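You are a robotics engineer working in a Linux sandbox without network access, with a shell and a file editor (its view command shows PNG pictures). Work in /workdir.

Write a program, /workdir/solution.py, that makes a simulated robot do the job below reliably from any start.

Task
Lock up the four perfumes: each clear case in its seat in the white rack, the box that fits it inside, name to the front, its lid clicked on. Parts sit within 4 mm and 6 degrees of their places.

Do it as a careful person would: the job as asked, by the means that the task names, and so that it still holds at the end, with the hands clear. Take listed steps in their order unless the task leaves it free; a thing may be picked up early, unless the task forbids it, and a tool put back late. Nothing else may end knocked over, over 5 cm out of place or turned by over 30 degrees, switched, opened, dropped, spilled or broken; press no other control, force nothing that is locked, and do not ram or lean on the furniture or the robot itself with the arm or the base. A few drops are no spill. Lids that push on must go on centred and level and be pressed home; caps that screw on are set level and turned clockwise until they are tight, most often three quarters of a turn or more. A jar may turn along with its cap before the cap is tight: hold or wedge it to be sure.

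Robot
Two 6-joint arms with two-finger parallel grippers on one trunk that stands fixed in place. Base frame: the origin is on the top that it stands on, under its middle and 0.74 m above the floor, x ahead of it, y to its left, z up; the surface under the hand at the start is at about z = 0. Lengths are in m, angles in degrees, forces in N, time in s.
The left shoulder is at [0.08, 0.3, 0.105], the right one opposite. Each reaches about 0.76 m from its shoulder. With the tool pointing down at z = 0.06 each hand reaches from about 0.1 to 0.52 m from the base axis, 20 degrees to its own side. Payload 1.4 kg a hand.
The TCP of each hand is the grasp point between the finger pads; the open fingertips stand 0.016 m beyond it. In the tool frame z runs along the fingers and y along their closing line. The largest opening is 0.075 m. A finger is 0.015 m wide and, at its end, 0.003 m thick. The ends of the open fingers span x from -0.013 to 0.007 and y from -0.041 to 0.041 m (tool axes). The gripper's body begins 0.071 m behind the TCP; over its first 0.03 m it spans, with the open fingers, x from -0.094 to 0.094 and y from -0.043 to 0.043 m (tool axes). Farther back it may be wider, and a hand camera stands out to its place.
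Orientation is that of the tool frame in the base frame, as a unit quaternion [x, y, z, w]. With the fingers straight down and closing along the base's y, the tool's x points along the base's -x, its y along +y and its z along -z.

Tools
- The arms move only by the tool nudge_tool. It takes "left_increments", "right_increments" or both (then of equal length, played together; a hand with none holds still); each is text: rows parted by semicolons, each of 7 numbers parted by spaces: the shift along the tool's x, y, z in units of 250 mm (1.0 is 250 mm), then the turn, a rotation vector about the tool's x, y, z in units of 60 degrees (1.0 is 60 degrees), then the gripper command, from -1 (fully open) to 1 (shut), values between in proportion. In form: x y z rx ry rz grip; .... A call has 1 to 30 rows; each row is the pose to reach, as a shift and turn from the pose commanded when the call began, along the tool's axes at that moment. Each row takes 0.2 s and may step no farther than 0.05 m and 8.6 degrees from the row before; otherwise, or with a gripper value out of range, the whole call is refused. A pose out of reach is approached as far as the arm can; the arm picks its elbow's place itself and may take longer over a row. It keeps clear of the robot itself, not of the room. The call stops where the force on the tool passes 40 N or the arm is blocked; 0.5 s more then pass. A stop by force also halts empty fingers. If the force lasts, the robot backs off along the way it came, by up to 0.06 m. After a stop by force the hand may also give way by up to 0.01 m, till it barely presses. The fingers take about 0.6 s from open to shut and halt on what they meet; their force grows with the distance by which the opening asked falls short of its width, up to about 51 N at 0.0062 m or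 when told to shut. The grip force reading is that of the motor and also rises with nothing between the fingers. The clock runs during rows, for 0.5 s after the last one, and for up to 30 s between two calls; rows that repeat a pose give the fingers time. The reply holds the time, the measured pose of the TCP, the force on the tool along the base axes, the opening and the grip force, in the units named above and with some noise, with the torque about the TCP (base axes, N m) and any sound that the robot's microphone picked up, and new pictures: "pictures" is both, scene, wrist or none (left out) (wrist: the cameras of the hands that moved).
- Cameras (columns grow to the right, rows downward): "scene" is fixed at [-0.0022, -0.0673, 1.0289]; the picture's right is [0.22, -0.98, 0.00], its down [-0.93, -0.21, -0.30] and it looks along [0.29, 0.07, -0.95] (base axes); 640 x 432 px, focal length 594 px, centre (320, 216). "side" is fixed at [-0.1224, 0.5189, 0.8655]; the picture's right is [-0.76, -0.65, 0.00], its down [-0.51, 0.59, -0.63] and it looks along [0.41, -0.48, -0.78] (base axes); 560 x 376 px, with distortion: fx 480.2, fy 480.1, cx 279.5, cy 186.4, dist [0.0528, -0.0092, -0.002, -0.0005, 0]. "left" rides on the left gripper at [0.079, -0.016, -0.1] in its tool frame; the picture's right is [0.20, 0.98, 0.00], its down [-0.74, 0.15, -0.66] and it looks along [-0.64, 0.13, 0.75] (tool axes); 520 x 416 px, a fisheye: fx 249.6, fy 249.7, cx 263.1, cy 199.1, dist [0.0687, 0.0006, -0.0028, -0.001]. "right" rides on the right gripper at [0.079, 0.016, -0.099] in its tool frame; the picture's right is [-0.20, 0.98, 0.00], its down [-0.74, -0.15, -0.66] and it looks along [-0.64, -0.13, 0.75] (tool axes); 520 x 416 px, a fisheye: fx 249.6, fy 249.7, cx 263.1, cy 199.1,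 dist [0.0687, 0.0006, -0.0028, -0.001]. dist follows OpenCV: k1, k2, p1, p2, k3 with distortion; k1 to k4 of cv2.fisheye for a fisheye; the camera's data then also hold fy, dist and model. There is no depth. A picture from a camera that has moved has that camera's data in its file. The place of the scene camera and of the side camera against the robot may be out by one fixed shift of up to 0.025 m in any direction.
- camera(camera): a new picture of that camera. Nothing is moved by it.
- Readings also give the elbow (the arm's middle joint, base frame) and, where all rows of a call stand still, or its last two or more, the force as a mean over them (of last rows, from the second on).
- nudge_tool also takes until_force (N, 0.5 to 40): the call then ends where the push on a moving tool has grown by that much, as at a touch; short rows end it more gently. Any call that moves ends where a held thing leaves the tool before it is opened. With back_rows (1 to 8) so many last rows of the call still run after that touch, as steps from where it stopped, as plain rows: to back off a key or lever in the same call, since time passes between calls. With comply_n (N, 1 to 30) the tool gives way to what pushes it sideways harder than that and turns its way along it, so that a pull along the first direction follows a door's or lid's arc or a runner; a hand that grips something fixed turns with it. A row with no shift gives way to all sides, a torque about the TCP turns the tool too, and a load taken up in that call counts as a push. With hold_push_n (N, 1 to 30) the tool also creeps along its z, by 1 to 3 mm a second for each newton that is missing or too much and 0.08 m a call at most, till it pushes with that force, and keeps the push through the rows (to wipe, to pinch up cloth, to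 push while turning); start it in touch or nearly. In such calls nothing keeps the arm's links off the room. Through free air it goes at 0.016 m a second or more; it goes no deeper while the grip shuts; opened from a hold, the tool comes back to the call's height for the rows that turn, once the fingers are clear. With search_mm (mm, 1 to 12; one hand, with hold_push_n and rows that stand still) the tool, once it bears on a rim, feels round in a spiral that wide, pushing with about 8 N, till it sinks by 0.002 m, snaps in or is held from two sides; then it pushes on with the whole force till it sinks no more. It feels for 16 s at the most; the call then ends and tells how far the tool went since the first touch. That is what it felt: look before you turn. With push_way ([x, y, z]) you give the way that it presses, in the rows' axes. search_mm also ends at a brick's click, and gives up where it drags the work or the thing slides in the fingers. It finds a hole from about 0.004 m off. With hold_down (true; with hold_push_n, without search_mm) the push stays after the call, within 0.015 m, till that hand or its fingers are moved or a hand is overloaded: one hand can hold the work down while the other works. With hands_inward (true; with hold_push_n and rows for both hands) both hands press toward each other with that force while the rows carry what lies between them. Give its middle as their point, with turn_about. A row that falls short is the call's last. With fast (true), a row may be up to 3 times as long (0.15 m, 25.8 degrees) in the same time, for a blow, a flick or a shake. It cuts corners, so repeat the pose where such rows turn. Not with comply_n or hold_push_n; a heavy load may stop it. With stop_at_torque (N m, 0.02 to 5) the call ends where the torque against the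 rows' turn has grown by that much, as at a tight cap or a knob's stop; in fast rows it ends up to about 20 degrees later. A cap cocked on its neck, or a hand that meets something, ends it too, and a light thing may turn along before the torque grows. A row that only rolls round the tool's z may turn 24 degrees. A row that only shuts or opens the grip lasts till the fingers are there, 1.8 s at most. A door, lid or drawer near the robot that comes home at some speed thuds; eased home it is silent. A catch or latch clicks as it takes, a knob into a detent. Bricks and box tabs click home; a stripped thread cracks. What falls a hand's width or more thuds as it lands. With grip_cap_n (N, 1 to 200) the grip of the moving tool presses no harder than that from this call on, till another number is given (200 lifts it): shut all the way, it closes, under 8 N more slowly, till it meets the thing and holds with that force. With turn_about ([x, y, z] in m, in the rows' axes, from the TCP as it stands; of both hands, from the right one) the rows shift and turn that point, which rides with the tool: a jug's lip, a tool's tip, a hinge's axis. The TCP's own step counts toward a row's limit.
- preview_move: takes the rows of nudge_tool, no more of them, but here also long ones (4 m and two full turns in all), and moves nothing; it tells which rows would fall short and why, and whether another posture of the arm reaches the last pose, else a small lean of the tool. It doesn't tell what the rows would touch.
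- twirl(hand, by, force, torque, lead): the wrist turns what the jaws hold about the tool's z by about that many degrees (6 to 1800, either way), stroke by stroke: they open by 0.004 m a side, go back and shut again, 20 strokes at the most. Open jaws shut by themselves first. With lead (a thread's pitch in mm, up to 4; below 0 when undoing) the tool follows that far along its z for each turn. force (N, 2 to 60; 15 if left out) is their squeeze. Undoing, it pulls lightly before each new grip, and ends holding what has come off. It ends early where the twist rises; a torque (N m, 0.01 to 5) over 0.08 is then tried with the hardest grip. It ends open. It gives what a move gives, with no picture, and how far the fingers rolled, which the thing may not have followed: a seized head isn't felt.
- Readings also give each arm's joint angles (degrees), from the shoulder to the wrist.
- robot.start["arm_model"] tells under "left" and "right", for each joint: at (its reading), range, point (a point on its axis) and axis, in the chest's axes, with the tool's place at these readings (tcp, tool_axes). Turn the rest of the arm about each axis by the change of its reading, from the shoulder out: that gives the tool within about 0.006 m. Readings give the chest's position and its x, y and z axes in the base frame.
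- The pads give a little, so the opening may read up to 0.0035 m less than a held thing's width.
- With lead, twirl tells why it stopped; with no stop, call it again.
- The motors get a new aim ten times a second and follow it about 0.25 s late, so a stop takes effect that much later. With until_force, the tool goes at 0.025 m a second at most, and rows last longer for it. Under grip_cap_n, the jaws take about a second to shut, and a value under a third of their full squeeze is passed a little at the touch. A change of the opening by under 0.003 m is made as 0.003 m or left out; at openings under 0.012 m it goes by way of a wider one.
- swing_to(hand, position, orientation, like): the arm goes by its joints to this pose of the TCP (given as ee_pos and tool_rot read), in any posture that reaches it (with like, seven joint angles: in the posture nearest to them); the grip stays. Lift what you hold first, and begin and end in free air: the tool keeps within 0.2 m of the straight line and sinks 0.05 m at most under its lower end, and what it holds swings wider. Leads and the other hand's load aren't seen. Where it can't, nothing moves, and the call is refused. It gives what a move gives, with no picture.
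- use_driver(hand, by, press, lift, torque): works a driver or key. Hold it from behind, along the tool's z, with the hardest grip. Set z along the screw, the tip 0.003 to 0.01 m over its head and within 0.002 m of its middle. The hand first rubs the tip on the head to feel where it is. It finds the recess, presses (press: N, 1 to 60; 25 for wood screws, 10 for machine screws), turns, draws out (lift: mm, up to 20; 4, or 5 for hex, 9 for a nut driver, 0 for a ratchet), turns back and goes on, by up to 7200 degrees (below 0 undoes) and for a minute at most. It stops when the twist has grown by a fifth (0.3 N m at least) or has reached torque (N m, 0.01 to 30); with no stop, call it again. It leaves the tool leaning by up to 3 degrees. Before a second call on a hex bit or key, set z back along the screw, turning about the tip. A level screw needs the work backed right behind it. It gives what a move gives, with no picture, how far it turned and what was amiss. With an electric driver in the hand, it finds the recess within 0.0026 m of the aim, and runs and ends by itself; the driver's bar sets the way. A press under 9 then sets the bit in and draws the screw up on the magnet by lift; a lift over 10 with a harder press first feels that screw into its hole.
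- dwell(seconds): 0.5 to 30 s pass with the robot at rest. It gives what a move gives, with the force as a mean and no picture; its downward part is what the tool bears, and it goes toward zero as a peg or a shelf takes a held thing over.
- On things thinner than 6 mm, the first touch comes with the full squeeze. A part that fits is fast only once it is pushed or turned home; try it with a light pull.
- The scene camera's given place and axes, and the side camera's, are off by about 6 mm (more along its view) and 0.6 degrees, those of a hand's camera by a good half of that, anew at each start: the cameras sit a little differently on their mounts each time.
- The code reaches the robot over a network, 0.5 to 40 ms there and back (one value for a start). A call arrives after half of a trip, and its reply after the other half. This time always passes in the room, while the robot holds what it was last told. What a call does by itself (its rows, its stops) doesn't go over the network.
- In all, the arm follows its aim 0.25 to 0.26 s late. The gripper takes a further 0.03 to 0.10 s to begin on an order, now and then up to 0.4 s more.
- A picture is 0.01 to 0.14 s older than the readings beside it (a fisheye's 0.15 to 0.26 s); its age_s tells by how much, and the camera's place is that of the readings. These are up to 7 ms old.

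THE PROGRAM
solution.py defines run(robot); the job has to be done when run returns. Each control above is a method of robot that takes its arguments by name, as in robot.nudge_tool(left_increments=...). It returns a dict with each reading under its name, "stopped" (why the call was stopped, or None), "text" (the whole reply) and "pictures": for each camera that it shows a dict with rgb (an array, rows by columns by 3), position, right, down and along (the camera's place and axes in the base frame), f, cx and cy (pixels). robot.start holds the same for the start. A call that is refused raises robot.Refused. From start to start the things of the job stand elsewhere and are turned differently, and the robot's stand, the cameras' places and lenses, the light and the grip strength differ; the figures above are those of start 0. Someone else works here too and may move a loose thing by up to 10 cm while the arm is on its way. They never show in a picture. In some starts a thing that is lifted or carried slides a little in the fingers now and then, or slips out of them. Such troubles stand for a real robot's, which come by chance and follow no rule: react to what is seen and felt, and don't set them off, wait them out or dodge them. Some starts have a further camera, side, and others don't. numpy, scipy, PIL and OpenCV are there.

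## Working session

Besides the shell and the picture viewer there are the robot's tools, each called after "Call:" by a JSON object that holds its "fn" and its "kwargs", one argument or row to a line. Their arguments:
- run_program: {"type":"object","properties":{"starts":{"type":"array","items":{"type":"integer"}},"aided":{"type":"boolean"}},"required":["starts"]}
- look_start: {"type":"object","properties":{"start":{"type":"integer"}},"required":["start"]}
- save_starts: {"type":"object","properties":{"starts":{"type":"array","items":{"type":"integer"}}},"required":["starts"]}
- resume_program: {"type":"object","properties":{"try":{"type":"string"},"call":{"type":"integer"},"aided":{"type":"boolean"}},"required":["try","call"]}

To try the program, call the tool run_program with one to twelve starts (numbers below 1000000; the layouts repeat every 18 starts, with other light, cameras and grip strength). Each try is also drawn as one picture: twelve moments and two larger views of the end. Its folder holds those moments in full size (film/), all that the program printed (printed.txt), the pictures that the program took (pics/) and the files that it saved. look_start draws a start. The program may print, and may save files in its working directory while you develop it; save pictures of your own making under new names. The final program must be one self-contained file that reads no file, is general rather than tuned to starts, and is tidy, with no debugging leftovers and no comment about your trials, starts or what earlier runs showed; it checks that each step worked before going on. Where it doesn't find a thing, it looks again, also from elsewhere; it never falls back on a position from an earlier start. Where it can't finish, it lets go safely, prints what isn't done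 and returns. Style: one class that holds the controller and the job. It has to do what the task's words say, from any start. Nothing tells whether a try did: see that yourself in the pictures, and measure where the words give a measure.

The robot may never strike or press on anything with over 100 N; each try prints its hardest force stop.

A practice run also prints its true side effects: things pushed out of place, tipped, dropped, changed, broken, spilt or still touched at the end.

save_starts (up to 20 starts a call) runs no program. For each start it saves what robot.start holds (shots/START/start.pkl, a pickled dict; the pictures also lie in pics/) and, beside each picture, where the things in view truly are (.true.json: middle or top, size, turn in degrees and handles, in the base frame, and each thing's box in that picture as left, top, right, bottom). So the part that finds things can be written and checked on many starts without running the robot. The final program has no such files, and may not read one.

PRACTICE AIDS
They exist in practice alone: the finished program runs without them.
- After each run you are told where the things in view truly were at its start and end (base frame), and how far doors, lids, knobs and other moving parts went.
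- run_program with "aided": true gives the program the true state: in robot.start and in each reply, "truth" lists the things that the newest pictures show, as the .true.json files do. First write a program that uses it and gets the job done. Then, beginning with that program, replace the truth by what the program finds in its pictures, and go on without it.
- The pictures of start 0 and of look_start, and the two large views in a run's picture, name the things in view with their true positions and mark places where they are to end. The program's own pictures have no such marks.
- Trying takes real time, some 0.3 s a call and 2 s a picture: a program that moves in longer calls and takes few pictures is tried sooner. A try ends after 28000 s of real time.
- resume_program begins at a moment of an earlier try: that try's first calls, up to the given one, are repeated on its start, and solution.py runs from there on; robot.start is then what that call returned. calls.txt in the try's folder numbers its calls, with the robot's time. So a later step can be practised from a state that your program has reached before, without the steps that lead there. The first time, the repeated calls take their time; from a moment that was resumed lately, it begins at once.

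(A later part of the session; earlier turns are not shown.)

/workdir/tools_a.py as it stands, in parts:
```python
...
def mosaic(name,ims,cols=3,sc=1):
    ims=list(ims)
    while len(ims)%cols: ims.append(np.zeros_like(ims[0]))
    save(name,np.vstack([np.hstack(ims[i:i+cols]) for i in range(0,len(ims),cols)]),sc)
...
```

Call:
{"fn": "run_program", "kwargs": {
  "starts": [200,201,202,203,204,205,206,207,208,209,210,211]
}}

```text
start 200: the program ran to its end; ended at 808 s after 351 calls; force stops 0; side effects: none; picture: runs/022_start200/film.png
truly, at the start (base frame, m): perfume rack middle [0.412, -0.052, 0.011], turned -89.0 degrees; tall security case middle [0.339, 0.332, 0.054], turned -86.0 degrees; perfume box middle [0.489, -0.3, 0.059], turned 157.0 degrees; slim security case middle [0.431, 0.203, 0.046], turned 102.0 degrees; perfume box middle [0.283, -0.367, 0.051], turned -62.0 degrees; broad security case middle [0.478, 0.301, 0.038], turned -98.0 degrees; perfume box middle [0.361, -0.295, 0.043], turned 75.0 degrees; squat security case middle [0.354, 0.2, 0.03], turned -95.0 degrees; perfume box middle [0.363, -0.434, 0.035], turned -124.0 degrees; tall case lid middle [0.229, -0.102, 0.015], turned -95.0 degrees; slim case lid middle [0.271, 0.066, 0.015], turned -123.0 degrees; broad case lid middle [0.303, -0.197, 0.015], turned -122.0 degrees; squat case lid middle [0.246, 0.177, 0.015], turned 62.0 degrees; buff tester bottle middle [0.43, 0.44, 0.037], turned -99.0 degrees; bottle pump middle [0.33, 0.453, 0.052], turned -90.0 degrees; pump holder middle [0.33, 0.485, 0.028], turned -90.0 degrees
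truly, at the end (base frame, m): perfume rack middle [0.412, -0.052, 0.011], turned -89.0 degrees; tall security case middle [0.41, 0.09, 0.062], turned -90.0 degrees; perfume box middle [0.409, 0.091, 0.071], turned -89.0 degrees; slim security case middle [0.411, 0.013, 0.054], turned 91.0 degrees; perfume box middle [0.412, 0.015, 0.063], turned -89.0 degrees; broad security case middle [0.413, -0.075, 0.046], turned 91.0 degrees; perfume box middle [0.412, -0.075, 0.055], turned -90.0 degrees; squat security case middle [0.414, -0.177, 0.038], turned -89.0 degrees; perfume box middle [0.413, -0.178, 0.047], turned -89.0 degrees; tall case lid middle [0.41, 0.09, 0.124], turned -90.0 degrees; slim case lid middle [0.411, 0.013, 0.108], turned -90.0 degrees; broad case lid middle [0.413, -0.075, 0.092], turned -90.0 degrees; squat case lid middle [0.414, -0.177, 0.076], turned 91.0 degrees; bottle pump middle [0.33, 0.453, 0.052], turned -90.0 degrees; pump holder middle [0.33, 0.485, 0.028], turned -90.0 degrees; buff tester bottle middle [0.43, 0.44, 0.037], turned -99.0 degrees

start 201: the program ran to its end; ended at 911 s after 392 calls; force stops 0; side effects: none; picture: runs/022_start201/film.png
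truly, at the start (base frame, m): perfume rack middle [0.41, 0.005, 0.011], turned -81.0 degrees; tall security case middle [0.22, 0.275, 0.054], turned -69.0 degrees; perfume box middle [0.534, -0.23, 0.059], turned -81.0 degrees; slim security case middle [0.476, 0.251, 0.046], turned -59.0 degrees; perfume box middle [0.375, -0.31, 0.051], turned -69.0 degrees; broad security case middle [0.456, 0.343, 0.038], turned -55.0 degrees; perfume box middle [0.342, -0.229, 0.043], turned -66.0 degrees; squat security case middle [0.361, 0.253, 0.03], turned -83.0 degrees; perfume box middle [0.477, -0.232, 0.035], turned -83.0 degrees; tall case lid middle [0.285, -0.107, 0.015], turned -91.0 degrees; slim case lid middle [0.281, -0.001, 0.015], turned -124.0 degrees; broad case lid middle [0.145, -0.019, 0.015], turned -56.0 degrees; squat case lid middle [0.206, 0.165, 0.015], turned -76.0 degrees; buff tester bottle middle [0.43, 0.49, 0.037], turned -99.0 degrees; bottle pump middle [0.33, 0.503, 0.052], turned -90.0 degrees; pump holder middle [0.33, 0.535, 0.028], turned -90.0 degrees
truly, at the end (base frame, m): perfume rack middle [0.41, 0.005, 0.011], turned -81.0 degrees; tall security case middle [0.387, 0.147, 0.062], turned -80.0 degrees; perfume box middle [0.386, 0.148, 0.071], turned -80.0 degrees; slim security case middle [0.4, 0.07, 0.054], turned -81.0 degrees; perfume box middle [0.402, 0.071, 0.063], turned -81.0 degrees; broad security case middle [0.413, -0.018, 0.046], turned -81.0 degrees; perfume box middle [0.413, -0.019, 0.055], turned -81.0 degrees; squat security case middle [0.429, -0.117, 0.038], turned -81.0 degrees; perfume box middle [0.428, -0.118, 0.047], turned -81.0 degrees; tall case lid middle [0.387, 0.147, 0.124], turned -81.0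 degrees; slim case lid middle [0.4, 0.07, 0.108], turned 99.0 degrees; broad case lid middle [0.413, -0.018, 0.092], turned -81.0 degrees; squat case lid middle [0.429, -0.117, 0.076], turned -81.0 degrees; bottle pump middle [0.33, 0.503, 0.052], turned -90.0 degrees; bottle pump middle [0.33, 0.567, 0.052], turned -90.0 degrees; pump holder middle [0.33, 0.535, 0.028], turned -90.0 degrees
broad lid: it is not where it should be

start 202: the program ran to its end; ended at 858 s after 381 calls; force stops 0; side effects: none; picture: runs/022_start202/film.png
truly, at the start (base frame, m): perfume rack middle [0.393, -0.001, 0.011], turned -92.0 degrees; tall security case middle [0.268, 0.252, 0.054], turned 96.0 degrees; perfume box middle [0.485, -0.225, 0.059], turned -79.0 degrees; slim security case middle [0.441, 0.237, 0.046], turned -93.0 degrees; perfume box middle [0.273, -0.347, 0.051], turned 4.0 degrees; broad security case middle [0.427, 0.368, 0.038], turned -88.0 degrees; perfume box middle [0.315, -0.263, 0.043], turned -68.0 degrees; squat security case middle [0.363, 0.255, 0.03], turned -106.0 degrees; perfume box middle [0.525, -0.346, 0.035], turned -66.0 degrees; tall case lid middle [0.279, -0.033, 0.015], turned -87.0 degrees; slim case lid middle [0.286, 0.056, 0.015], turned -100.0 degrees; broad case lid middle [0.175, -0.006, 0.015], turned -60.0 degrees; squat case lid middle [0.25, 0.159, 0.015], turned -73.0 degrees; buff tester bottle middle [0.43, 0.49, 0.037], turned -99.0 degrees; bottle pump middle [0.33, 0.503, 0.052], turned -90.0 degrees; pump holder middle [0.33, 0.535, 0.028], turned -90.0 degrees
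truly, at the end (base frame, m): perfume rack middle [0.393, -0.001, 0.011], turned -92.0 degrees; tall security case middle [0.396, 0.142, 0.062], turned 89.0 degrees; perfume box middle [0.394, 0.143, 0.071], turned -91.0 degrees; slim security case middle [0.394, 0.065, 0.054], turned -91.0 degrees; perfume box middle [0.393, 0.065, 0.063], turned -92.0 degrees; broad security case middle [0.391, -0.025, 0.046], turned 88.0 degrees; perfume box middle [0.391, -0.026, 0.055], turned -91.0 degrees; squat security case middle [0.39, -0.126, 0.038], turned 88.0 degrees; perfume box middle [0.391, -0.127, 0.047], turned -92.0 degrees; tall case lid middle [0.396, 0.142, 0.124], turned -91.0 degrees; slim case lid middle [0.394, 0.065, 0.108], turned -90.0 degrees; broad case lid middle [0.391, -0.025, 0.092], turned -92.0 degrees; squat case lid middle [0.39, -0.126, 0.076], turned -92.0 degrees; bottle pump middle [0.33, 0.503, 0.052], turned -90.0 degrees; bottle pump middle [0.33, 0.567, 0.052], turned -90.0 degrees; pump holder middle [0.33, 0.535, 0.028], turned -90.0 degrees

start 203: the program ran to its end; ended at 1399 s after 528 calls; force stops 0; side effects: none; picture: runs/022_start203/film.png
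truly, at the start (base frame, m): perfume rack middle [0.375, 0.032, 0.011], turned -87.0 degrees; tall security case middle [0.265, 0.336, 0.054], turned -90.0 degrees; perfume box middle [0.424, -0.184, 0.059], turned -93.0 degrees; slim security case middle [0.5, 0.324, 0.046], turned -101.0 degrees; perfume box middle [0.245, -0.203, 0.051], turned -94.0 degrees; broad security case middle [0.308, 0.438, 0.038], turned -99.0 degrees; perfume box middle [0.337, -0.225, 0.043], turned -44.0 degrees; squat security case middle [0.363, 0.278, 0.03], turned -98.0 degrees; perfume box middle [0.577, -0.221, 0.035], turned 21.0 degrees; tall case lid middle [0.268, 0.008, 0.015], turned -89.0 degrees; slim case lid middle [0.228, 0.081, 0.015], turned 12.0 degrees; broad case lid middle [0.23, -0.078, 0.015], turned -115.0 degrees; squat case lid middle [0.201, 0.206, 0.015], turned -89.0 degrees; buff tester bottle middle [0.43, 0.54, 0.037], turned -99.0 degrees; bottle pump middle [0.33, 0.553, 0.052], turned -90.0 degrees; perfume rack leaflet middle [0.61, 0.061, 0.133], turned -93.0 degrees
truly, at the end (base frame, m): perfume rack middle [0.375, 0.032, 0.011], turned -87.0 degrees; tall security case middle [0.368, 0.174, 0.062], turned 93.0 degrees; perfume box middle [0.219, 0.02, 0.018], turned -66.0 degrees; slim security case middle [0.371, 0.097, 0.054], turned -87.0 degrees; perfume box middle [0.37, 0.096, 0.063], turned -87.0 degrees; broad security case middle [0.375, 0.009, 0.046], turned 93.0 degrees; perfume box middle [0.374, 0.008, 0.055], turned -87.0 degrees; squat security case middle [0.379, -0.091, 0.038], turned -88.0 degrees; perfume box middle [0.38, -0.092, 0.047], turned -88.0 degrees; tall case lid middle [0.285, -0.01, 0.015], turned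 -86.0 degrees; slim case lid middle [0.371, 0.097, 0.108], turned -88.0 degrees; broad case lid middle [0.375, 0.009, 0.092], turned -86.0 degrees; squat case lid middle [0.379, -0.091, 0.076], turned -88.0 degrees; bottle pump middle [0.33, 0.553, 0.052], turned -90.0 degrees; pump holder middle [0.33, 0.585, 0.028], turned -90.0 degrees; bottle pump middle [0.33, 0.617, 0.052], turned -90.0 degrees
tall box: it slipped out of the fingers
tall box: the tall box is not to be found
slim box: the tall box is not to be found
broad box: the slim lid has been moved
slim lid: the tall lid has been moved
tall box: it is not where it should be
Not done: the tall box is not in its place.
Not done: the tall lid is not in its place.

start 204: the program ran to its end; ended at 967 s after 422 calls; force stops 0; side effects: none; picture: runs/022_start204/film.png
truly, at the start (base frame, m): perfume rack middle [0.394, 0.021, 0.011], turned -89.0 degrees; tall security case middle [0.255, 0.348, 0.054], turned 57.0 degrees; perfume box middle [0.492, -0.213, 0.059], turned -32.0 degrees; slim security case middle [0.419, 0.252, 0.046], turned -92.0 degrees; perfume box middle [0.374, -0.333, 0.051], turned 15.0 degrees; broad security case middle [0.52, 0.377, 0.038], turned -117.0 degrees; perfume box middle [0.253, -0.26, 0.043], turned -52.0 degrees; squat security case middle [0.329, 0.261, 0.03], turned -156.0 degrees; perfume box middle [0.56, -0.341, 0.035], turned -73.0 degrees; tall case lid middle [0.256, -0.07, 0.015], turned -85.0 degrees; slim case lid middle [0.285, 0.02, 0.015], turned -121.0 degrees; broad case lid middle [0.269, -0.162, 0.015], turned 6.0 degrees; squat case lid middle [0.276, 0.152, 0.015], turned -135.0 degrees; buff tester bottle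 middle [0.43, 0.49, 0.037], turned -99.0 degrees; bottle pump middle [0.33, 0.503, 0.052], turned -90.0 degrees; pump holder middle [0.33, 0.535, 0.028], turned -90.0 degrees
truly, at the end (base frame, m): perfume rack middle [0.394, 0.021, 0.011], turned -89.0 degrees; tall security case middle [0.39, 0.164, 0.062], turned 91.0 degrees; perfume box middle [0.389, 0.166, 0.071], turned -89.0 degrees; slim security case middle [0.392, 0.086, 0.054], turned -89.0 degrees; perfume box middle [0.39, 0.086, 0.063], turned -89.0 degrees; broad security case middle [0.394, -0.003, 0.046], turned 91.0 degrees; perfume box middle [0.395, -0.004, 0.055], turned -89.0 degrees; squat security case middle [0.395, -0.104, 0.038], turned 91.0 degrees; perfume box middle [0.394, -0.105, 0.047], turned -89.0 degrees; tall case lid middle [0.39, 0.164, 0.124], turned -89.0 degrees; slim case lid middle [0.392, 0.086, 0.108], turned 91.0 degrees; broad case lid middle [0.394, -0.003, 0.092], turned 91.0 degrees; squat case lid middle [0.395, -0.104, 0.076], turned -89.0 degrees; bottle pump middle [0.33, 0.503, 0.052], turned -90.0 degrees; bottle pump middle [0.33, 0.567, 0.052], turned -90.0 degrees; pump holder middle [0.33, 0.535, 0.028], turned -90.0 degrees

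start 205: the program ran to its end; ended at 840 s after 370 calls; force stops 0; side effects: none; picture: runs/022_start205/film.png
truly, at the start (base frame, m): perfume rack middle [0.406, -0.047, 0.011], turned -95.0 degrees; tall security case middle [0.297, 0.306, 0.054], turned 53.0 degrees; perfume box middle [0.451, -0.294, 0.059], turned -86.0 degrees; slim security case middle [0.44, 0.203, 0.046], turned -103.0 degrees; perfume box middle [0.381, -0.396, 0.051], turned -101.0 degrees; broad security case middle [0.382, 0.357, 0.038], turned -120.0 degrees; perfume box middle [0.345, -0.305, 0.043], turned -67.0 degrees; squat security case middle [0.363, 0.211, 0.03], turned -93.0 degrees; perfume box middle [0.543, -0.344, 0.035], turned -146.0 degrees; tall case lid middle [0.29, -0.144, 0.015], turned 152.0 degrees; slim case lid middle [0.297, -0.028, 0.015], turned -105.0 degrees; broad case lid middle [0.173, -0.104, 0.015], turned -101.0 degrees; squat case lid middle [0.27, 0.123, 0.015], turned -93.0 degrees; bottle pump middle [0.33, 0.453, 0.052], turned -90.0 degrees; buff tester bottle middle [0.43, 0.44, 0.037], turned -99.0 degrees; pump holder middle [0.33, 0.485, 0.028], turned -90.0 degrees
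truly, at the end (base frame, m): perfume rack middle [0.406, -0.047, 0.011], turned -95.0 degrees; tall security case middle [0.42, 0.095, 0.062], turned 85.0 degrees; perfume box middle [0.418, 0.097, 0.071], turned -95.0 degrees; slim security case middle [0.412, 0.018, 0.054], turned -95.0 degrees; perfume box middle [0.413, 0.017, 0.063], turned -95.0 degrees; broad security case middle [0.403, -0.07, 0.046], turned 85.0 degrees; perfume box middle [0.404, -0.071, 0.055], turned -95.0 degrees; squat security case middle [0.395, -0.171, 0.038], turned -94.0 degrees; perfume box middle [0.394, -0.171, 0.047], turned -93.0 degrees; tall case lid middle [0.42, 0.095, 0.124], turned -95.0 degrees; slim case lid middle [0.412, 0.018, 0.108], turned -96.0 degrees; broad case lid middle [0.403, -0.07, 0.092], turned -95.0 degrees; squat case lid middle [0.395, -0.171, 0.076], turned -94.0 degrees; bottle pump middle [0.33, 0.453, 0.052], turned -90.0 degrees; bottle pump middle [0.33, 0.517, 0.052], turned -90.0 degrees; pump holder middle [0.33, 0.485, 0.028], turned -90.0 degrees

start 206: the program ran to its end; ended at 1093 s after 453 calls; force stops 0; side effects: none; picture: runs/022_start206/film.png
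truly, at the start (base frame, m): perfume rack middle [0.423, -0.042, 0.011], turned -90.0 degrees; tall security case middle [0.287, 0.316, 0.054], turned -164.0 degrees; perfume box middle [0.421, -0.293, 0.059], turned 81.0 degrees; slim security case middle [0.516, 0.209, 0.046], turned -80.0 degrees; perfume box middle [0.263, -0.35, 0.051], turned -100.0 degrees; broad security case middle [0.366, 0.309, 0.038], turned -80.0 degrees; perfume box middle [0.324, -0.298, 0.043], turned 88.0 degrees; squat security case middle [0.341, 0.185, 0.03], turned -95.0 degrees; perfume box middle [0.559, -0.351, 0.035], turned -79.0 degrees; tall case lid middle [0.261, -0.097, 0.015], turned -61.0 degrees; slim case lid middle [0.329, 0.067, 0.015], turned -110.0 degrees; broad case lid middle [0.301, -0.191, 0.015], turned -54.0 degrees; squat case lid middle [0.157, 0.011, 0.015], turned -86.0 degrees; buff tester bottle middle [0.43, 0.44, 0.037], turned -99.0 degrees; bottle pump middle [0.33, 0.453, 0.052], turned -90.0 degrees; pump holder middle [0.33, 0.485, 0.028], turned -90.0 degrees
truly, at the end (base frame, m): perfume rack middle [0.423, -0.042, 0.011], turned -90.0 degrees; tall security case middle [0.423, 0.101, 0.062], turned 90.0 degrees; perfume box middle [0.421, 0.102, 0.071], turned -90.0 degrees; slim security case middle [0.423, 0.025, 0.054], turned -90.0 degrees; perfume box middle [0.422, 0.026, 0.063], turned -90.0 degrees; broad security case middle [0.422, -0.065, 0.046], turned 90.0 degrees; perfume box middle [0.423, -0.066, 0.055], turned -90.0 degrees; squat security case middle [0.422, -0.167, 0.038], turned -90.0 degrees; perfume box middle [0.421, -0.168, 0.047], turned -90.0 degrees; tall case lid middle [0.423, 0.101, 0.124], turned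 -90.0 degrees; slim case lid middle [0.423, 0.025, 0.108], turned -91.0 degrees; broad case lid middle [0.422, -0.065, 0.092], turned 90.0 degrees; squat case lid middle [0.422, -0.167, 0.076], turned -89.0 degrees; bottle pump middle [0.33, 0.453, 0.052], turned -90.0 degrees; bottle pump middle [0.33, 0.517, 0.052], turned -90.0 degrees; pump holder middle [0.33, 0.485, 0.028], turned -90.0 degrees
tall case: the squat box has been moved
slim lid: it is not where it should be

start 207: the program ran to its end; ended at 826 s after 355 calls; force stops 0; side effects: none; picture: runs/022_start207/film.png
truly, at the start (base frame, m): perfume rack middle [0.343, 0.094, 0.011], turned -90.0 degrees; tall security case middle [0.225, 0.465, 0.054], turned -81.0 degrees; perfume box middle [0.377, -0.131, 0.059], turned -148.0 degrees; slim security case middle [0.49, 0.366, 0.046], turned -78.0 degrees; perfume box middle [0.164, -0.191, 0.051], turned 137.0 degrees; broad security case middle [0.393, 0.417, 0.038], turned -74.0 degrees; perfume box middle [0.29, -0.181, 0.043], turned -104.0 degrees; squat security case middle [0.312, 0.349, 0.03], turned -95.0 degrees; perfume box middle [0.264, -0.27, 0.035], turned -148.0 degrees; tall case lid middle [0.234, 0.006, 0.015], turned 56.0 degrees; slim case lid middle [0.232, 0.171, 0.015], turned 128.0 degrees; broad case lid middle [0.101, 0.077, 0.015], turned -89.0 degrees; squat case lid middle [0.148, 0.189, 0.015], turned -94.0 degrees; perfume rack leaflet middle [0.538, 0.093, 0.133], turned -92.0 degrees; buff tester bottle middle [0.38, 0.59, 0.037], turned -99.0 degrees; bottle pump middle [0.28, 0.603, 0.052], turned -90.0 degrees
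truly, at the end (base frame, m): perfume rack middle [0.343, 0.094, 0.011], turned -90.0 degrees; tall security case middle [0.344, 0.236, 0.062], turned -91.0 degrees; perfume box middle [0.342, 0.236, 0.071], turned -91.0 degrees; slim security case middle [0.343, 0.16, 0.054], turned -90.0 degrees; perfume box middle [0.342, 0.161, 0.063], turned -90.0 degrees; broad security case middle [0.343, 0.069, 0.046], turned 89.0 degrees; perfume box middle [0.342, 0.068, 0.055], turned -91.0 degrees; squat security case middle [0.341, -0.032, 0.038], turned 89.0 degrees; perfume box middle [0.341, -0.033, 0.047], turned -90.0 degrees; tall case lid middle [0.344, 0.236, 0.124], turned 88.0 degrees; slim case lid middle [0.343, 0.16, 0.108], turned 90.0 degrees; broad case lid middle [0.343, 0.069, 0.092], turned -91.0 degrees; squat case lid middle [0.341, -0.032, 0.076], turned -91.0 degrees; bottle pump middle [0.28, 0.603, 0.052], turned -90.0 degrees; buff tester bottle middle [0.38, 0.59, 0.037], turned -99.0 degrees; pump holder middle [0.28, 0.635, 0.028], turned -90.0 degrees
slim lid: it is not where it should be

start 208: the program ran to its end; ended at 861 s after 368 calls; force stops 0; side effects: none; picture: runs/022_start208/film.png
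truly, at the start (base frame, m): perfume rack middle [0.371, 0.032, 0.011], turned -94.0 degrees; tall security case middle [0.161, 0.403, 0.054], turned -89.0 degrees; perfume box middle [0.4, -0.195, 0.059], turned -99.0 degrees; slim security case middle [0.385, 0.271, 0.046], turned -77.0 degrees; perfume box middle [0.189, -0.229, 0.051], turned -11.0 degrees; broad security case middle [0.301, 0.312, 0.038], turned -89.0 degrees; perfume box middle [0.315, -0.217, 0.043], turned -72.0 degrees; squat security case middle [0.2, 0.317, 0.03], turned -80.0 degrees; perfume box middle [0.491, -0.299, 0.035], turned 128.0 degrees; tall case lid middle [0.241, -0.071, 0.015], turned -74.0 degrees; slim case lid middle [0.229, 0.196, 0.015], turned -128.0 degrees; broad case lid middle [0.124, -0.048, 0.015], turned -73.0 degrees; squat case lid middle [0.123, 0.095, 0.015], turned 138.0 degrees; perfume rack leaflet middle [0.571, 0.12, 0.133], turned -87.0 degrees; buff tester bottle middle [0.38, 0.54, 0.037], turned -99.0 degrees; bottle pump middle [0.28, 0.553, 0.052], turned -90.0 degrees
truly, at the end (base frame, m): perfume rack middle [0.371, 0.032, 0.011], turned -94.0 degrees; tall security case middle [0.38, 0.175, 0.062], turned -94.0 degrees; perfume box middle [0.378, 0.175, 0.071], turned -94.0 degrees; slim security case middle [0.375, 0.097, 0.054], turned -94.0 degrees; perfume box middle [0.374, 0.096, 0.063], turned -94.0 degrees; broad security case middle [0.369, 0.008, 0.046], turned 87.0 degrees; perfume box middle [0.368, 0.008, 0.055], turned -93.0 degrees; squat security case middle [0.365, -0.093, 0.038], turned 86.0 degrees; perfume box middle [0.363, -0.093, 0.047], turned -94.0 degrees; tall case lid middle [0.38, 0.175, 0.124], turned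 86.0 degrees; slim case lid middle [0.375, 0.097, 0.108], turned 85.0 degrees; broad case lid middle [0.369, 0.008, 0.092], turned -93.0 degrees; squat case lid middle [0.365, -0.093, 0.076], turned 87.0 degrees; bottle pump middle [0.28, 0.553, 0.052], turned -90.0 degrees; buff tester bottle middle [0.38, 0.54, 0.037], turned -99.0 degrees; pump holder middle [0.28, 0.585, 0.028], turned -90.0 degrees
tall lid: it is not where it should be

start 209: the program ran to its end; ended at 939 s after 406 calls; force stops 0; side effects: none; picture: runs/022_start209/film.png
truly, at the start (base frame, m): perfume rack middle [0.372, 0.007, 0.011], turned -90.0 degrees; tall security case middle [0.293, 0.35, 0.054], turned -72.0 degrees; perfume box middle [0.421, -0.219, 0.059], turned -14.0 degrees; slim security case middle [0.442, 0.242, 0.046], turned -76.0 degrees; perfume box middle [0.34, -0.373, 0.051], turned -56.0 degrees; broad security case middle [0.473, 0.345, 0.038], turned -148.0 degrees; perfume box middle [0.319, -0.227, 0.043], turned -82.0 degrees; squat security case middle [0.344, 0.253, 0.03], turned -94.0 degrees; perfume box middle [0.473, -0.379, 0.035], turned -91.0 degrees; tall case lid middle [0.222, -0.039, 0.015], turned -102.0 degrees; slim case lid middle [0.266, 0.064, 0.015], turned -114.0 degrees; broad case lid middle [0.216, -0.147, 0.015], turned -71.0 degrees; squat case lid middle [0.255, 0.173, 0.015], turned 107.0 degrees; buff tester bottle middle [0.43, 0.49, 0.037], turned -99.0 degrees; bottle pump middle [0.33, 0.503, 0.052], turned -90.0 degrees; pump holder middle [0.33, 0.535, 0.028], turned -90.0 degrees
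truly, at the end (base frame, m): perfume rack middle [0.372, 0.007, 0.011], turned -90.0 degrees; tall security case middle [0.374, 0.15, 0.062], turned -92.0 degrees; perfume box middle [0.372, 0.151, 0.071], turned -92.0 degrees; slim security case middle [0.372, 0.073, 0.054], turned -90.0 degrees; perfume box middle [0.37, 0.075, 0.063], turned -90.0 degrees; broad security case middle [0.373, -0.018, 0.046], turned 89.0 degrees; perfume box middle [0.372, -0.018, 0.055], turned -91.0 degrees; squat security case middle [0.37, -0.118, 0.038], turned 90.0 degrees; perfume box middle [0.371, -0.118, 0.047], turned -90.0 degrees; tall case lid middle [0.374, 0.15, 0.124], turned -92.0 degrees; slim case lid middle [0.372, 0.073, 0.108], turned -91.0 degrees; broad case lid middle [0.373, -0.018, 0.092], turned -90.0 degrees; squat case lid middle [0.37, -0.118, 0.076], turned 90.0 degrees; bottle pump middle [0.33, 0.503, 0.052], turned -90.0 degrees; pump holder middle [0.33, 0.535, 0.028], turned -90.0 degrees; buff tester bottle middle [0.43, 0.49, 0.037], turned -99.0 degrees

start 210: the program ran to its end; ended at 737 s after 325 calls; force stops 0; side effects: none; picture: runs/022_start210/film.png
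truly, at the start (base frame, m): perfume rack middle [0.326, -0.051, 0.011], turned -84.0 degrees; tall security case middle [0.246, 0.331, 0.054], turned -110.0 degrees; perfume box middle [0.388, -0.27, 0.059], turned -101.0 degrees; slim security case middle [0.383, 0.195, 0.046], turned 150.0 degrees; perfume box middle [0.162, -0.39, 0.051], turned -76.0 degrees; broad security case middle [0.425, 0.344, 0.038], turned -106.0 degrees; perfume box middle [0.312, -0.316, 0.043], turned -84.0 degrees; squat security case middle [0.197, 0.217, 0.03], turned -76.0 degrees; perfume box middle [0.381, -0.383, 0.035], turned 109.0 degrees; tall case lid middle [0.19, -0.107, 0.015], turned -59.0 degrees; slim case lid middle [0.206, -0.012, 0.015], turned -103.0 degrees; broad case lid middle [0.193, -0.266, 0.015], turned -166.0 degrees; squat case lid middle [0.193, 0.105, 0.015], turned -85.0 degrees; buff tester bottle middle [0.38, 0.44, 0.037], turned -99.0 degrees; bottle pump middle [0.28, 0.453, 0.052], turned -90.0 degrees; swab pot middle [0.445, 0.48, 0.039], turned 90.0 degrees
truly, at the end (base frame, m): perfume rack middle [0.326, -0.051, 0.011], turned -84.0 degrees; tall security case middle [0.311, 0.092, 0.062], turned 96.0 degrees; perfume box middle [0.31, 0.092, 0.071], turned -84.0 degrees; slim security case middle [0.319, 0.014, 0.054], turned 94.0 degrees; perfume box middle [0.319, 0.013, 0.063], turned -86.0 degrees; broad security case middle [0.328, -0.073, 0.046], turned 95.0 degrees; perfume box middle [0.327, -0.074, 0.055], turned -85.0 degrees; squat security case middle [0.338, -0.175, 0.038], turned -84.0 degrees; perfume box middle [0.338, -0.176, 0.047], turned -84.0 degrees; tall case lid middle [0.311, 0.092, 0.124], turned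 -85.0 degrees; slim case lid middle [0.319, 0.014, 0.108], turned -87.0 degrees; broad case lid middle [0.328, -0.073, 0.092], turned 96.0 degrees; squat case lid middle [0.338, -0.175, 0.076], turned -84.0 degrees; bottle pump middle [0.28, 0.453, 0.052], turned -90.0 degrees; bottle pump middle [0.28, 0.517, 0.052], turned -90.0 degrees; pump holder middle [0.28, 0.485, 0.028], turned -90.0 degrees

start 211: the program ran to its end; ended at 1122 s after 477 calls; force stops 0; side effects: none; picture: runs/022_start211/film.png
truly, at the start (base frame, m): perfume rack middle [0.378, -0.048, 0.011], turned -92.0 degrees; tall security case middle [0.346, 0.288, 0.054], turned -102.0 degrees; perfume box middle [0.44, -0.286, 0.059], turned -121.0 degrees; slim security case middle [0.478, 0.215, 0.046], turned -129.0 degrees; perfume box middle [0.228, -0.359, 0.051], turned -107.0 degrees; broad security case middle [0.458, 0.333, 0.038], turned -73.0 degrees; perfume box middle [0.366, -0.319, 0.043], turned -80.0 degrees; squat security case middle [0.359, 0.191, 0.03], turned -95.0 degrees; perfume box middle [0.536, -0.34, 0.035], turned -97.0 degrees; tall case lid middle [0.285, -0.075, 0.015], turned -84.0 degrees; slim case lid middle [0.274, 0.058, 0.015], turned -95.0 degrees; broad case lid middle [0.265, -0.209, 0.015], turned -98.0 degrees; squat case lid middle [0.194, 0.066, 0.015], turned 90.0 degrees; buff tester bottle middle [0.43, 0.44, 0.037], turned -99.0 degrees; bottle pump middle [0.33, 0.453, 0.052], turned -90.0 degrees; pump holder middle [0.33, 0.485, 0.028], turned -90.0 degrees
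truly, at the end (base frame, m): perfume rack middle [0.378, -0.048, 0.011], turned -92.0 degrees; tall security case middle [0.384, 0.095, 0.062], turned -93.0 degrees; perfume box middle [0.384, 0.095, 0.071], turned -93.0 degrees; slim security case middle [0.381, 0.018, 0.054], turned 87.0 degrees; perfume box middle [0.38, 0.019, 0.063], turned -94.0 degrees; broad security case middle [0.377, -0.072, 0.046], turned 88.0 degrees; perfume box middle [0.376, -0.074, 0.055], turned -92.0 degrees; squat security case middle [0.373, -0.173, 0.038], turned 87.0 degrees; perfume box middle [0.373, -0.173, 0.047], turned -93.0 degrees; tall case lid middle [0.384, 0.095, 0.124], turned -93.0 degrees; slim case lid middle [0.381, 0.018, 0.108], turned -94.0 degrees; broad case lid middle [0.377, -0.072, 0.092], turned -92.0 degrees; squat case lid middle [0.373, -0.173, 0.076], turned 86.0 degrees; bottle pump middle [0.33, 0.453, 0.052], turned -90.0 degrees; bottle pump middle [0.33, 0.517, 0.052], turned -90.0 degrees; pump holder middle [0.33, 0.485, 0.028], turned -90.0 degrees
squat case: the tall case has been moved
squat case: the broad case has been moved
```

View /workdir/runs/022_start203/film.png

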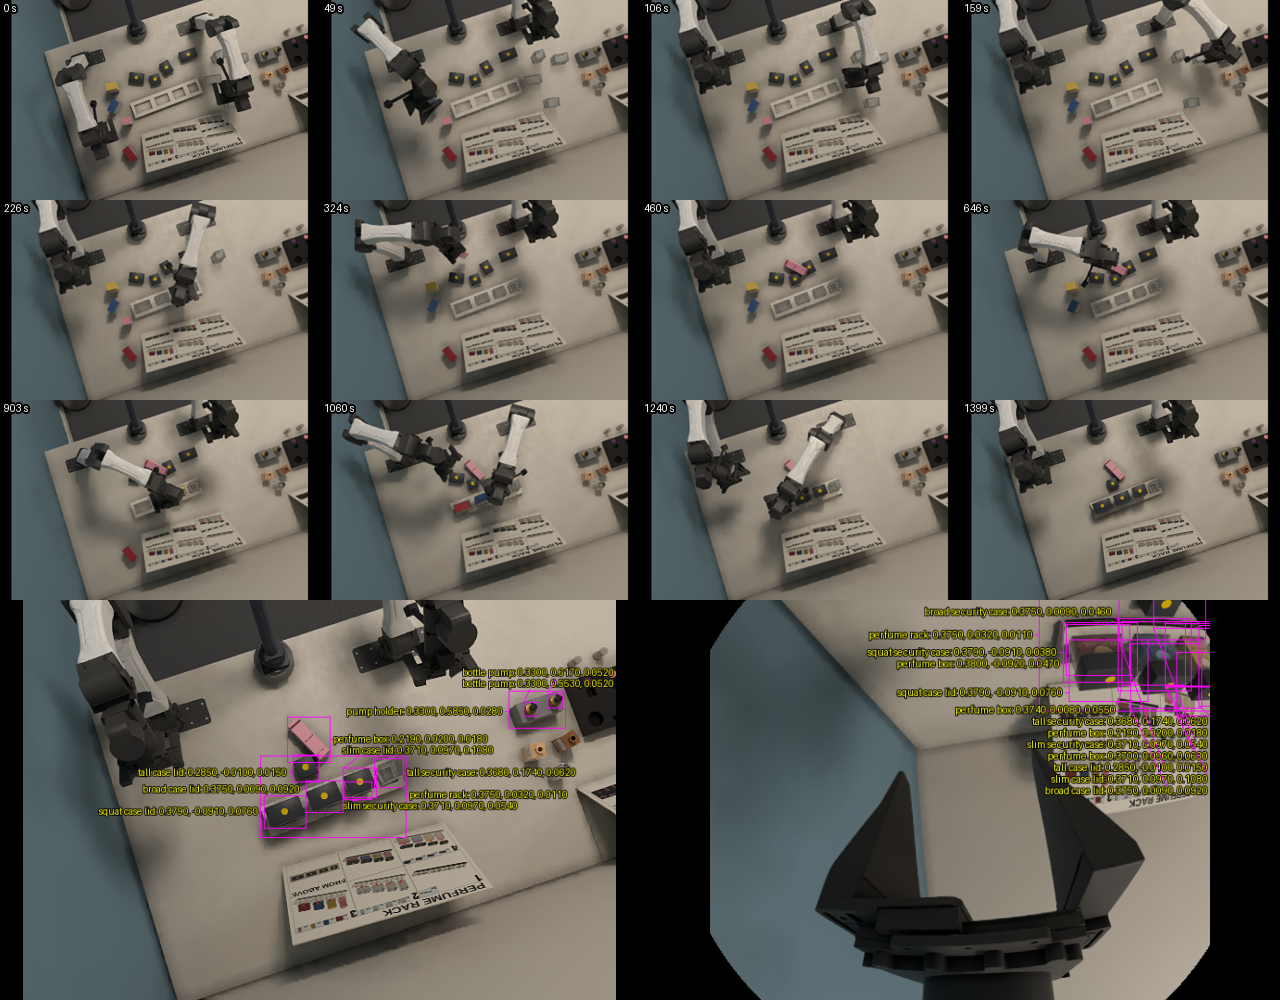

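```bash
cd /workdir; cp solution.py final_v1.py; ls runs/022_start203 runs/022_start203/pics | head -40; ls runs/022_start203/pics | wc -l; cut -c1-150 runs/022_start203/calls.txt | sed -n '1,5p'; grep -n "left the tool\|thud" runs/022_start203/calls.txt | cut -c1-200
```

```text
runs/022_start203:
calls.txt
film
film.png
pics
printed.txt
solution.py

runs/022_start203/pics:
000_left.json
000_left.png
000_right.json
000_right.png
000_scene.json
000_scene.png
000_side.json
000_side.png
005_left.json
005_left.png
009_left.json
009_left.png
012_left.json
012_left.png
014_left.json
014_left.png
017_left.json
017_left.png
019_left.json
019_left.png
023_right.json
023_right.png
027_right.json
027_right.png
030_right.json
030_right.png
032_right.json
032_right.png
035_right.json
035_right.png
037_right.json
278
1 4.0 s nudge_tool
2 8.0 s nudge_tool
3 9.5 s nudge_tool
4 9.5 s camera
5 16.1 s nudge_tool
```

```bash
cd /workdir; ls runs/022_start203/pics/*.png | sed 's/.*\///' | tr '\n' ' ' | cut -c1-2200; echo; sed -n '130,150p' runs/022_start203/calls.txt | cut -c1-200; grep -n "def " tools_a.py ts.py
```

```text
000_left.png 000_right.png 000_scene.png 000_side.png 005_left.png 009_left.png 012_left.png 014_left.png 017_left.png 019_left.png 023_right.png 027_right.png 030_right.png 032_right.png 035_right.png 037_right.png 044_left.png 049_left.png 052_left.png 061_left.png 067_left.png 072_left.png 077_left.png 081_left.png 092_left.png 099_left.png 102_left.png 107_left.png 109_left.png 117_left.png 124_left.png 128_left.png 132_left.png 136_left.png 140_left.png 148_left.png 153_right.png 157_right.png 166_right.png 170_left.png 173_right.png 177_left.png 180_right.png 185_left.png 188_left.png 191_right.png 195_right.png 199_left.png 202_left.png 205_right.png 208_right.png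 212_left.png 215_right.png 220_left.png 224_right.png 227_left.png 231_right.png 234_right.png 238_left.png 241_left.png 245_right.png 251_left.png 256_right.png 259_left.png 262_left.png 266_right.png 269_left.png 274_right.png 277_right.png 281_right.png 283_right.png 290_right.png 301_right.png 305_right.png 309_left.png 312_left.png 317_right.png 320_right.png 324_left.png 328_right.png 332_left.png 335_right.png 339_left.png 343_right.png 347_left.png 350_right.png 354_right.png 358_right.png 361_right.png 362_left.png 368_right.png 369_left.png 377_right.png 380_right.png 384_right.png 387_right.png 395_right.png 399_right.png 401_right.png 405_right.png 410_right.png 414_left.png 418_left.png 423_left.png 429_right.png 431_right.png 434_right.png 438_left.png 439_right.png 444_left.png 445_right.png 455_right.png 459_right.png 462_right.png 463_left.png 470_right.png 471_left.png 484_left.png 488_left.png 491_left.png 492_right.png 503_left.png 504_right.png 509_right.png 511_left.png 512_right.png 519_left.png 520_right.png 530_left.png 531_right.png 543_right.png 554_right.png 561_left.png 564_right.png 567_left.png 569_left.png 572_right.png 576_left.png 582_right.png 

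130 326.1 s nudge_tool
131 327.4 s nudge_tool
132 329.4 s nudge_tool
133 330.1 s swing_to
134 331.8 s nudge_tool
135 334.6 s nudge_tool
136 334.7 s camera
137 338.9 s nudge_tool
138 344.5 s nudge_tool
139 344.5 s camera
140 350.4 s nudge_tool
141 356.6 s nudge_tool
142 356.6 s camera
143 363.8 s nudge_tool
144 367.9 s nudge_tool
145 367.9 s camera
146 372.3 s nudge_tool
147 375.9 s nudge_tool
148 375.9 s camera
149 379.8 s nudge_tool
150 386.4 s nudge_tool
tools_a.py:2:def load(s): return pickle.load(open(f'/workdir/shots/{s}/start.pkl','rb'))
tools_a.py:3:def truth(s):
tools_a.py:11:def save(name,img,sc=1):
tools_a.py:14:def readlog(run):
tools_a.py:23:def tdict(L):
tools_a.py:25:def plot(name,panels,cols=2,w=800,h=170):
tools_a.py:43:def mosaic(name,ims,cols=3,sc=1):
tools_a.py:47:def rlog(run,start):
tools_a.py:54:def rpics(L): return [(k['camera'],r['pictures'][k['camera']],r.get('truth')) for n,k,r in L if n=='camera']
tools_a.py:56:def plog(run,st):
ts.py:5:def states(run,st):
ts.py:13:def at(run,st,k):
```

```bash
cd /workdir; cat ts.py; sed -n 40,70p tools_a.py; cat src/rec.py src/dev.py; python3 -c "
from tools_a import *
import cv2
fs='148_left 153_right 157_right 166_right 170_left 173_right 177_left 180_right 185_left'.split()
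mosaic('m0',[cv2.imread(f'runs/022_start203/pics/{f}.png')[...,::-1] for f in fs],3,0.9)"
```

```text
from tv import *
import copy
np.set_printoptions(precision=1,suppress=True,linewidth=200)
MM=spread(.001,1)
def states(run,st):
    out={}
    with open(f'/workdir/runs/{run:03d}_start{st}/states.pkl','rb') as f:
        while True:
            try: s=pickle.load(f); out[s[0]]=s[1:]
            except EOFError: break
    return out
_C={}
def at(run,st,k):
    if (run,st) not in _C: _C[run,st]=(plog(run,st),states(run,st))
    L,S=_C[run,st]; n,d,slack=S[k]; R=Replay(L); R.i=n
    R.start=load(0); P=PerfumeLocker(R); fresh=P.things; P.__dict__.update(copy.deepcopy(d))
    for nm,t in P.things.items():
        t.outline=fresh[nm].outline
        if not hasattr(t,"quarter"): t.quarter=fresh[nm].quarter if len(t.sides)==len(fresh[nm].sides) else None
    for a in P.arms.values(): a.adrift=False
    P.reply=[r for nm,kw,r in L[:n] if nm=='nudge_tool'][-1]; h=L[n][1]['camera']; q=P.arms[h].q; side=P.arms[h].side
    p=P.picture(h); p.q=q; p.side=side; P.arms[h].q=q; P.arms[h].side=side; p.truth=tmap(L[n][2].get('truth',[]))
    return P,p,slack
if __name__=='__main__':
    run,st=int(sys.argv[1]),int(sys.argv[2]); ims=[]; sc=2 if len(sys.argv)<=7 else 1
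    for k in map(int,sys.argv[3:]):
        P,p,slack=at(run,st,k); fits=P.track(p,slack); im=canvas(p,sc,False)
        for n,f in fits.items():
            if f is not None: drawfit(im,f,sc)
        cv2.putText(im,str(k),(5,20),0,.7,(255,255,0),2); ims.append(im)
    mosaic('m0',ims,min(len(ims),2 if sc==2 else 4))
        ims.append(im)
    while len(ims)%cols: ims.append(np.full((h,w,3),255,np.uint8))
    save(name,np.vstack([np.hstack(ims[i:i+cols]) for i in range(0,len(ims),cols)]))
def mosaic(name,ims,cols=3,sc=1):
    ims=list(ims)
    while len(ims)%cols: ims.append(np.zeros_like(ims[0]))
    save(name,np.vstack([np.hstack(ims[i:i+cols]) for i in range(0,len(ims),cols)]),sc)
def rlog(run,start):
    out=[]
    with open(f'/workdir/runs/{run:03d}_start{start}/log.pkl','rb') as f:
        while True:
            try: out.append(pickle.load(f))
            except EOFError: break
    return out
def rpics(L): return [(k['camera'],r['pictures'][k['camera']],r.get('truth')) for n,k,r in L if n=='camera']

def plog(run,st):
    """log indexed by call number, also for resumed runs"""
    import glob
    L=rlog(run,st); ns=[int(f.split('_')[-1][:-4]) for f in glob.glob(f'/workdir/runs/{run:03d}_start{st}/ck_*.pkl')]
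    if L[0][2].get('t',1)>0: L=[L[0]]*(min(ns)+1)+L[1:]
    return L

import pickle as _pk, time as _tm, zlib as _zl
class Rec:
    """dev only: logs every call and reply"""
    def __init__(s, robot):
        s.r=robot; s.start=robot.start; s.Refused=robot.Refused; s.f=open('log.pkl','wb'); s.n=0; s.pics=0
        s.put('start',{},robot.start)
    def put(s,name,kw,rep):
        _pk.dump((name,kw,rep),s.f); s.f.flush()
    def __getattr__(s,name):
        fn=getattr(s.r,name)
        def call(**kw):
            s.n+=1; s.pics+=name=='camera'
            try: rep=fn(**kw)
            except s.Refused as e:
                s.put(name,kw,{'refused':str(e)}); raise
            s.put(name,kw,rep); s.last=rep; return rep
        return call

def tname(t):
    k=t['name']
    if k=='perfume rack': return 'rack'
    if k=='perfume rack leaflet': return 'leaflet'
    if k=='perfume box':
        return 'box?'
    if k.endswith('security case'): return k.split()[0]+' case'
    if k.endswith('case lid'): return k.split()[0]+' lid'
def tmap(L):
    out={}
    for t in L:
        n=tname(t)
        if n=='box?': n=SETS[int(np.argmin([np.abs(np.sort(s)-np.sort(t['size'])).sum() for s in SIZES['box']]))]+' box'
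        if n: out[n]=t
    return out
def tpose(t): return shift(t['centre'][0],t['centre'][1],t['foot_top_z'][0])@turn(2,t['yaw']*DEG)
```

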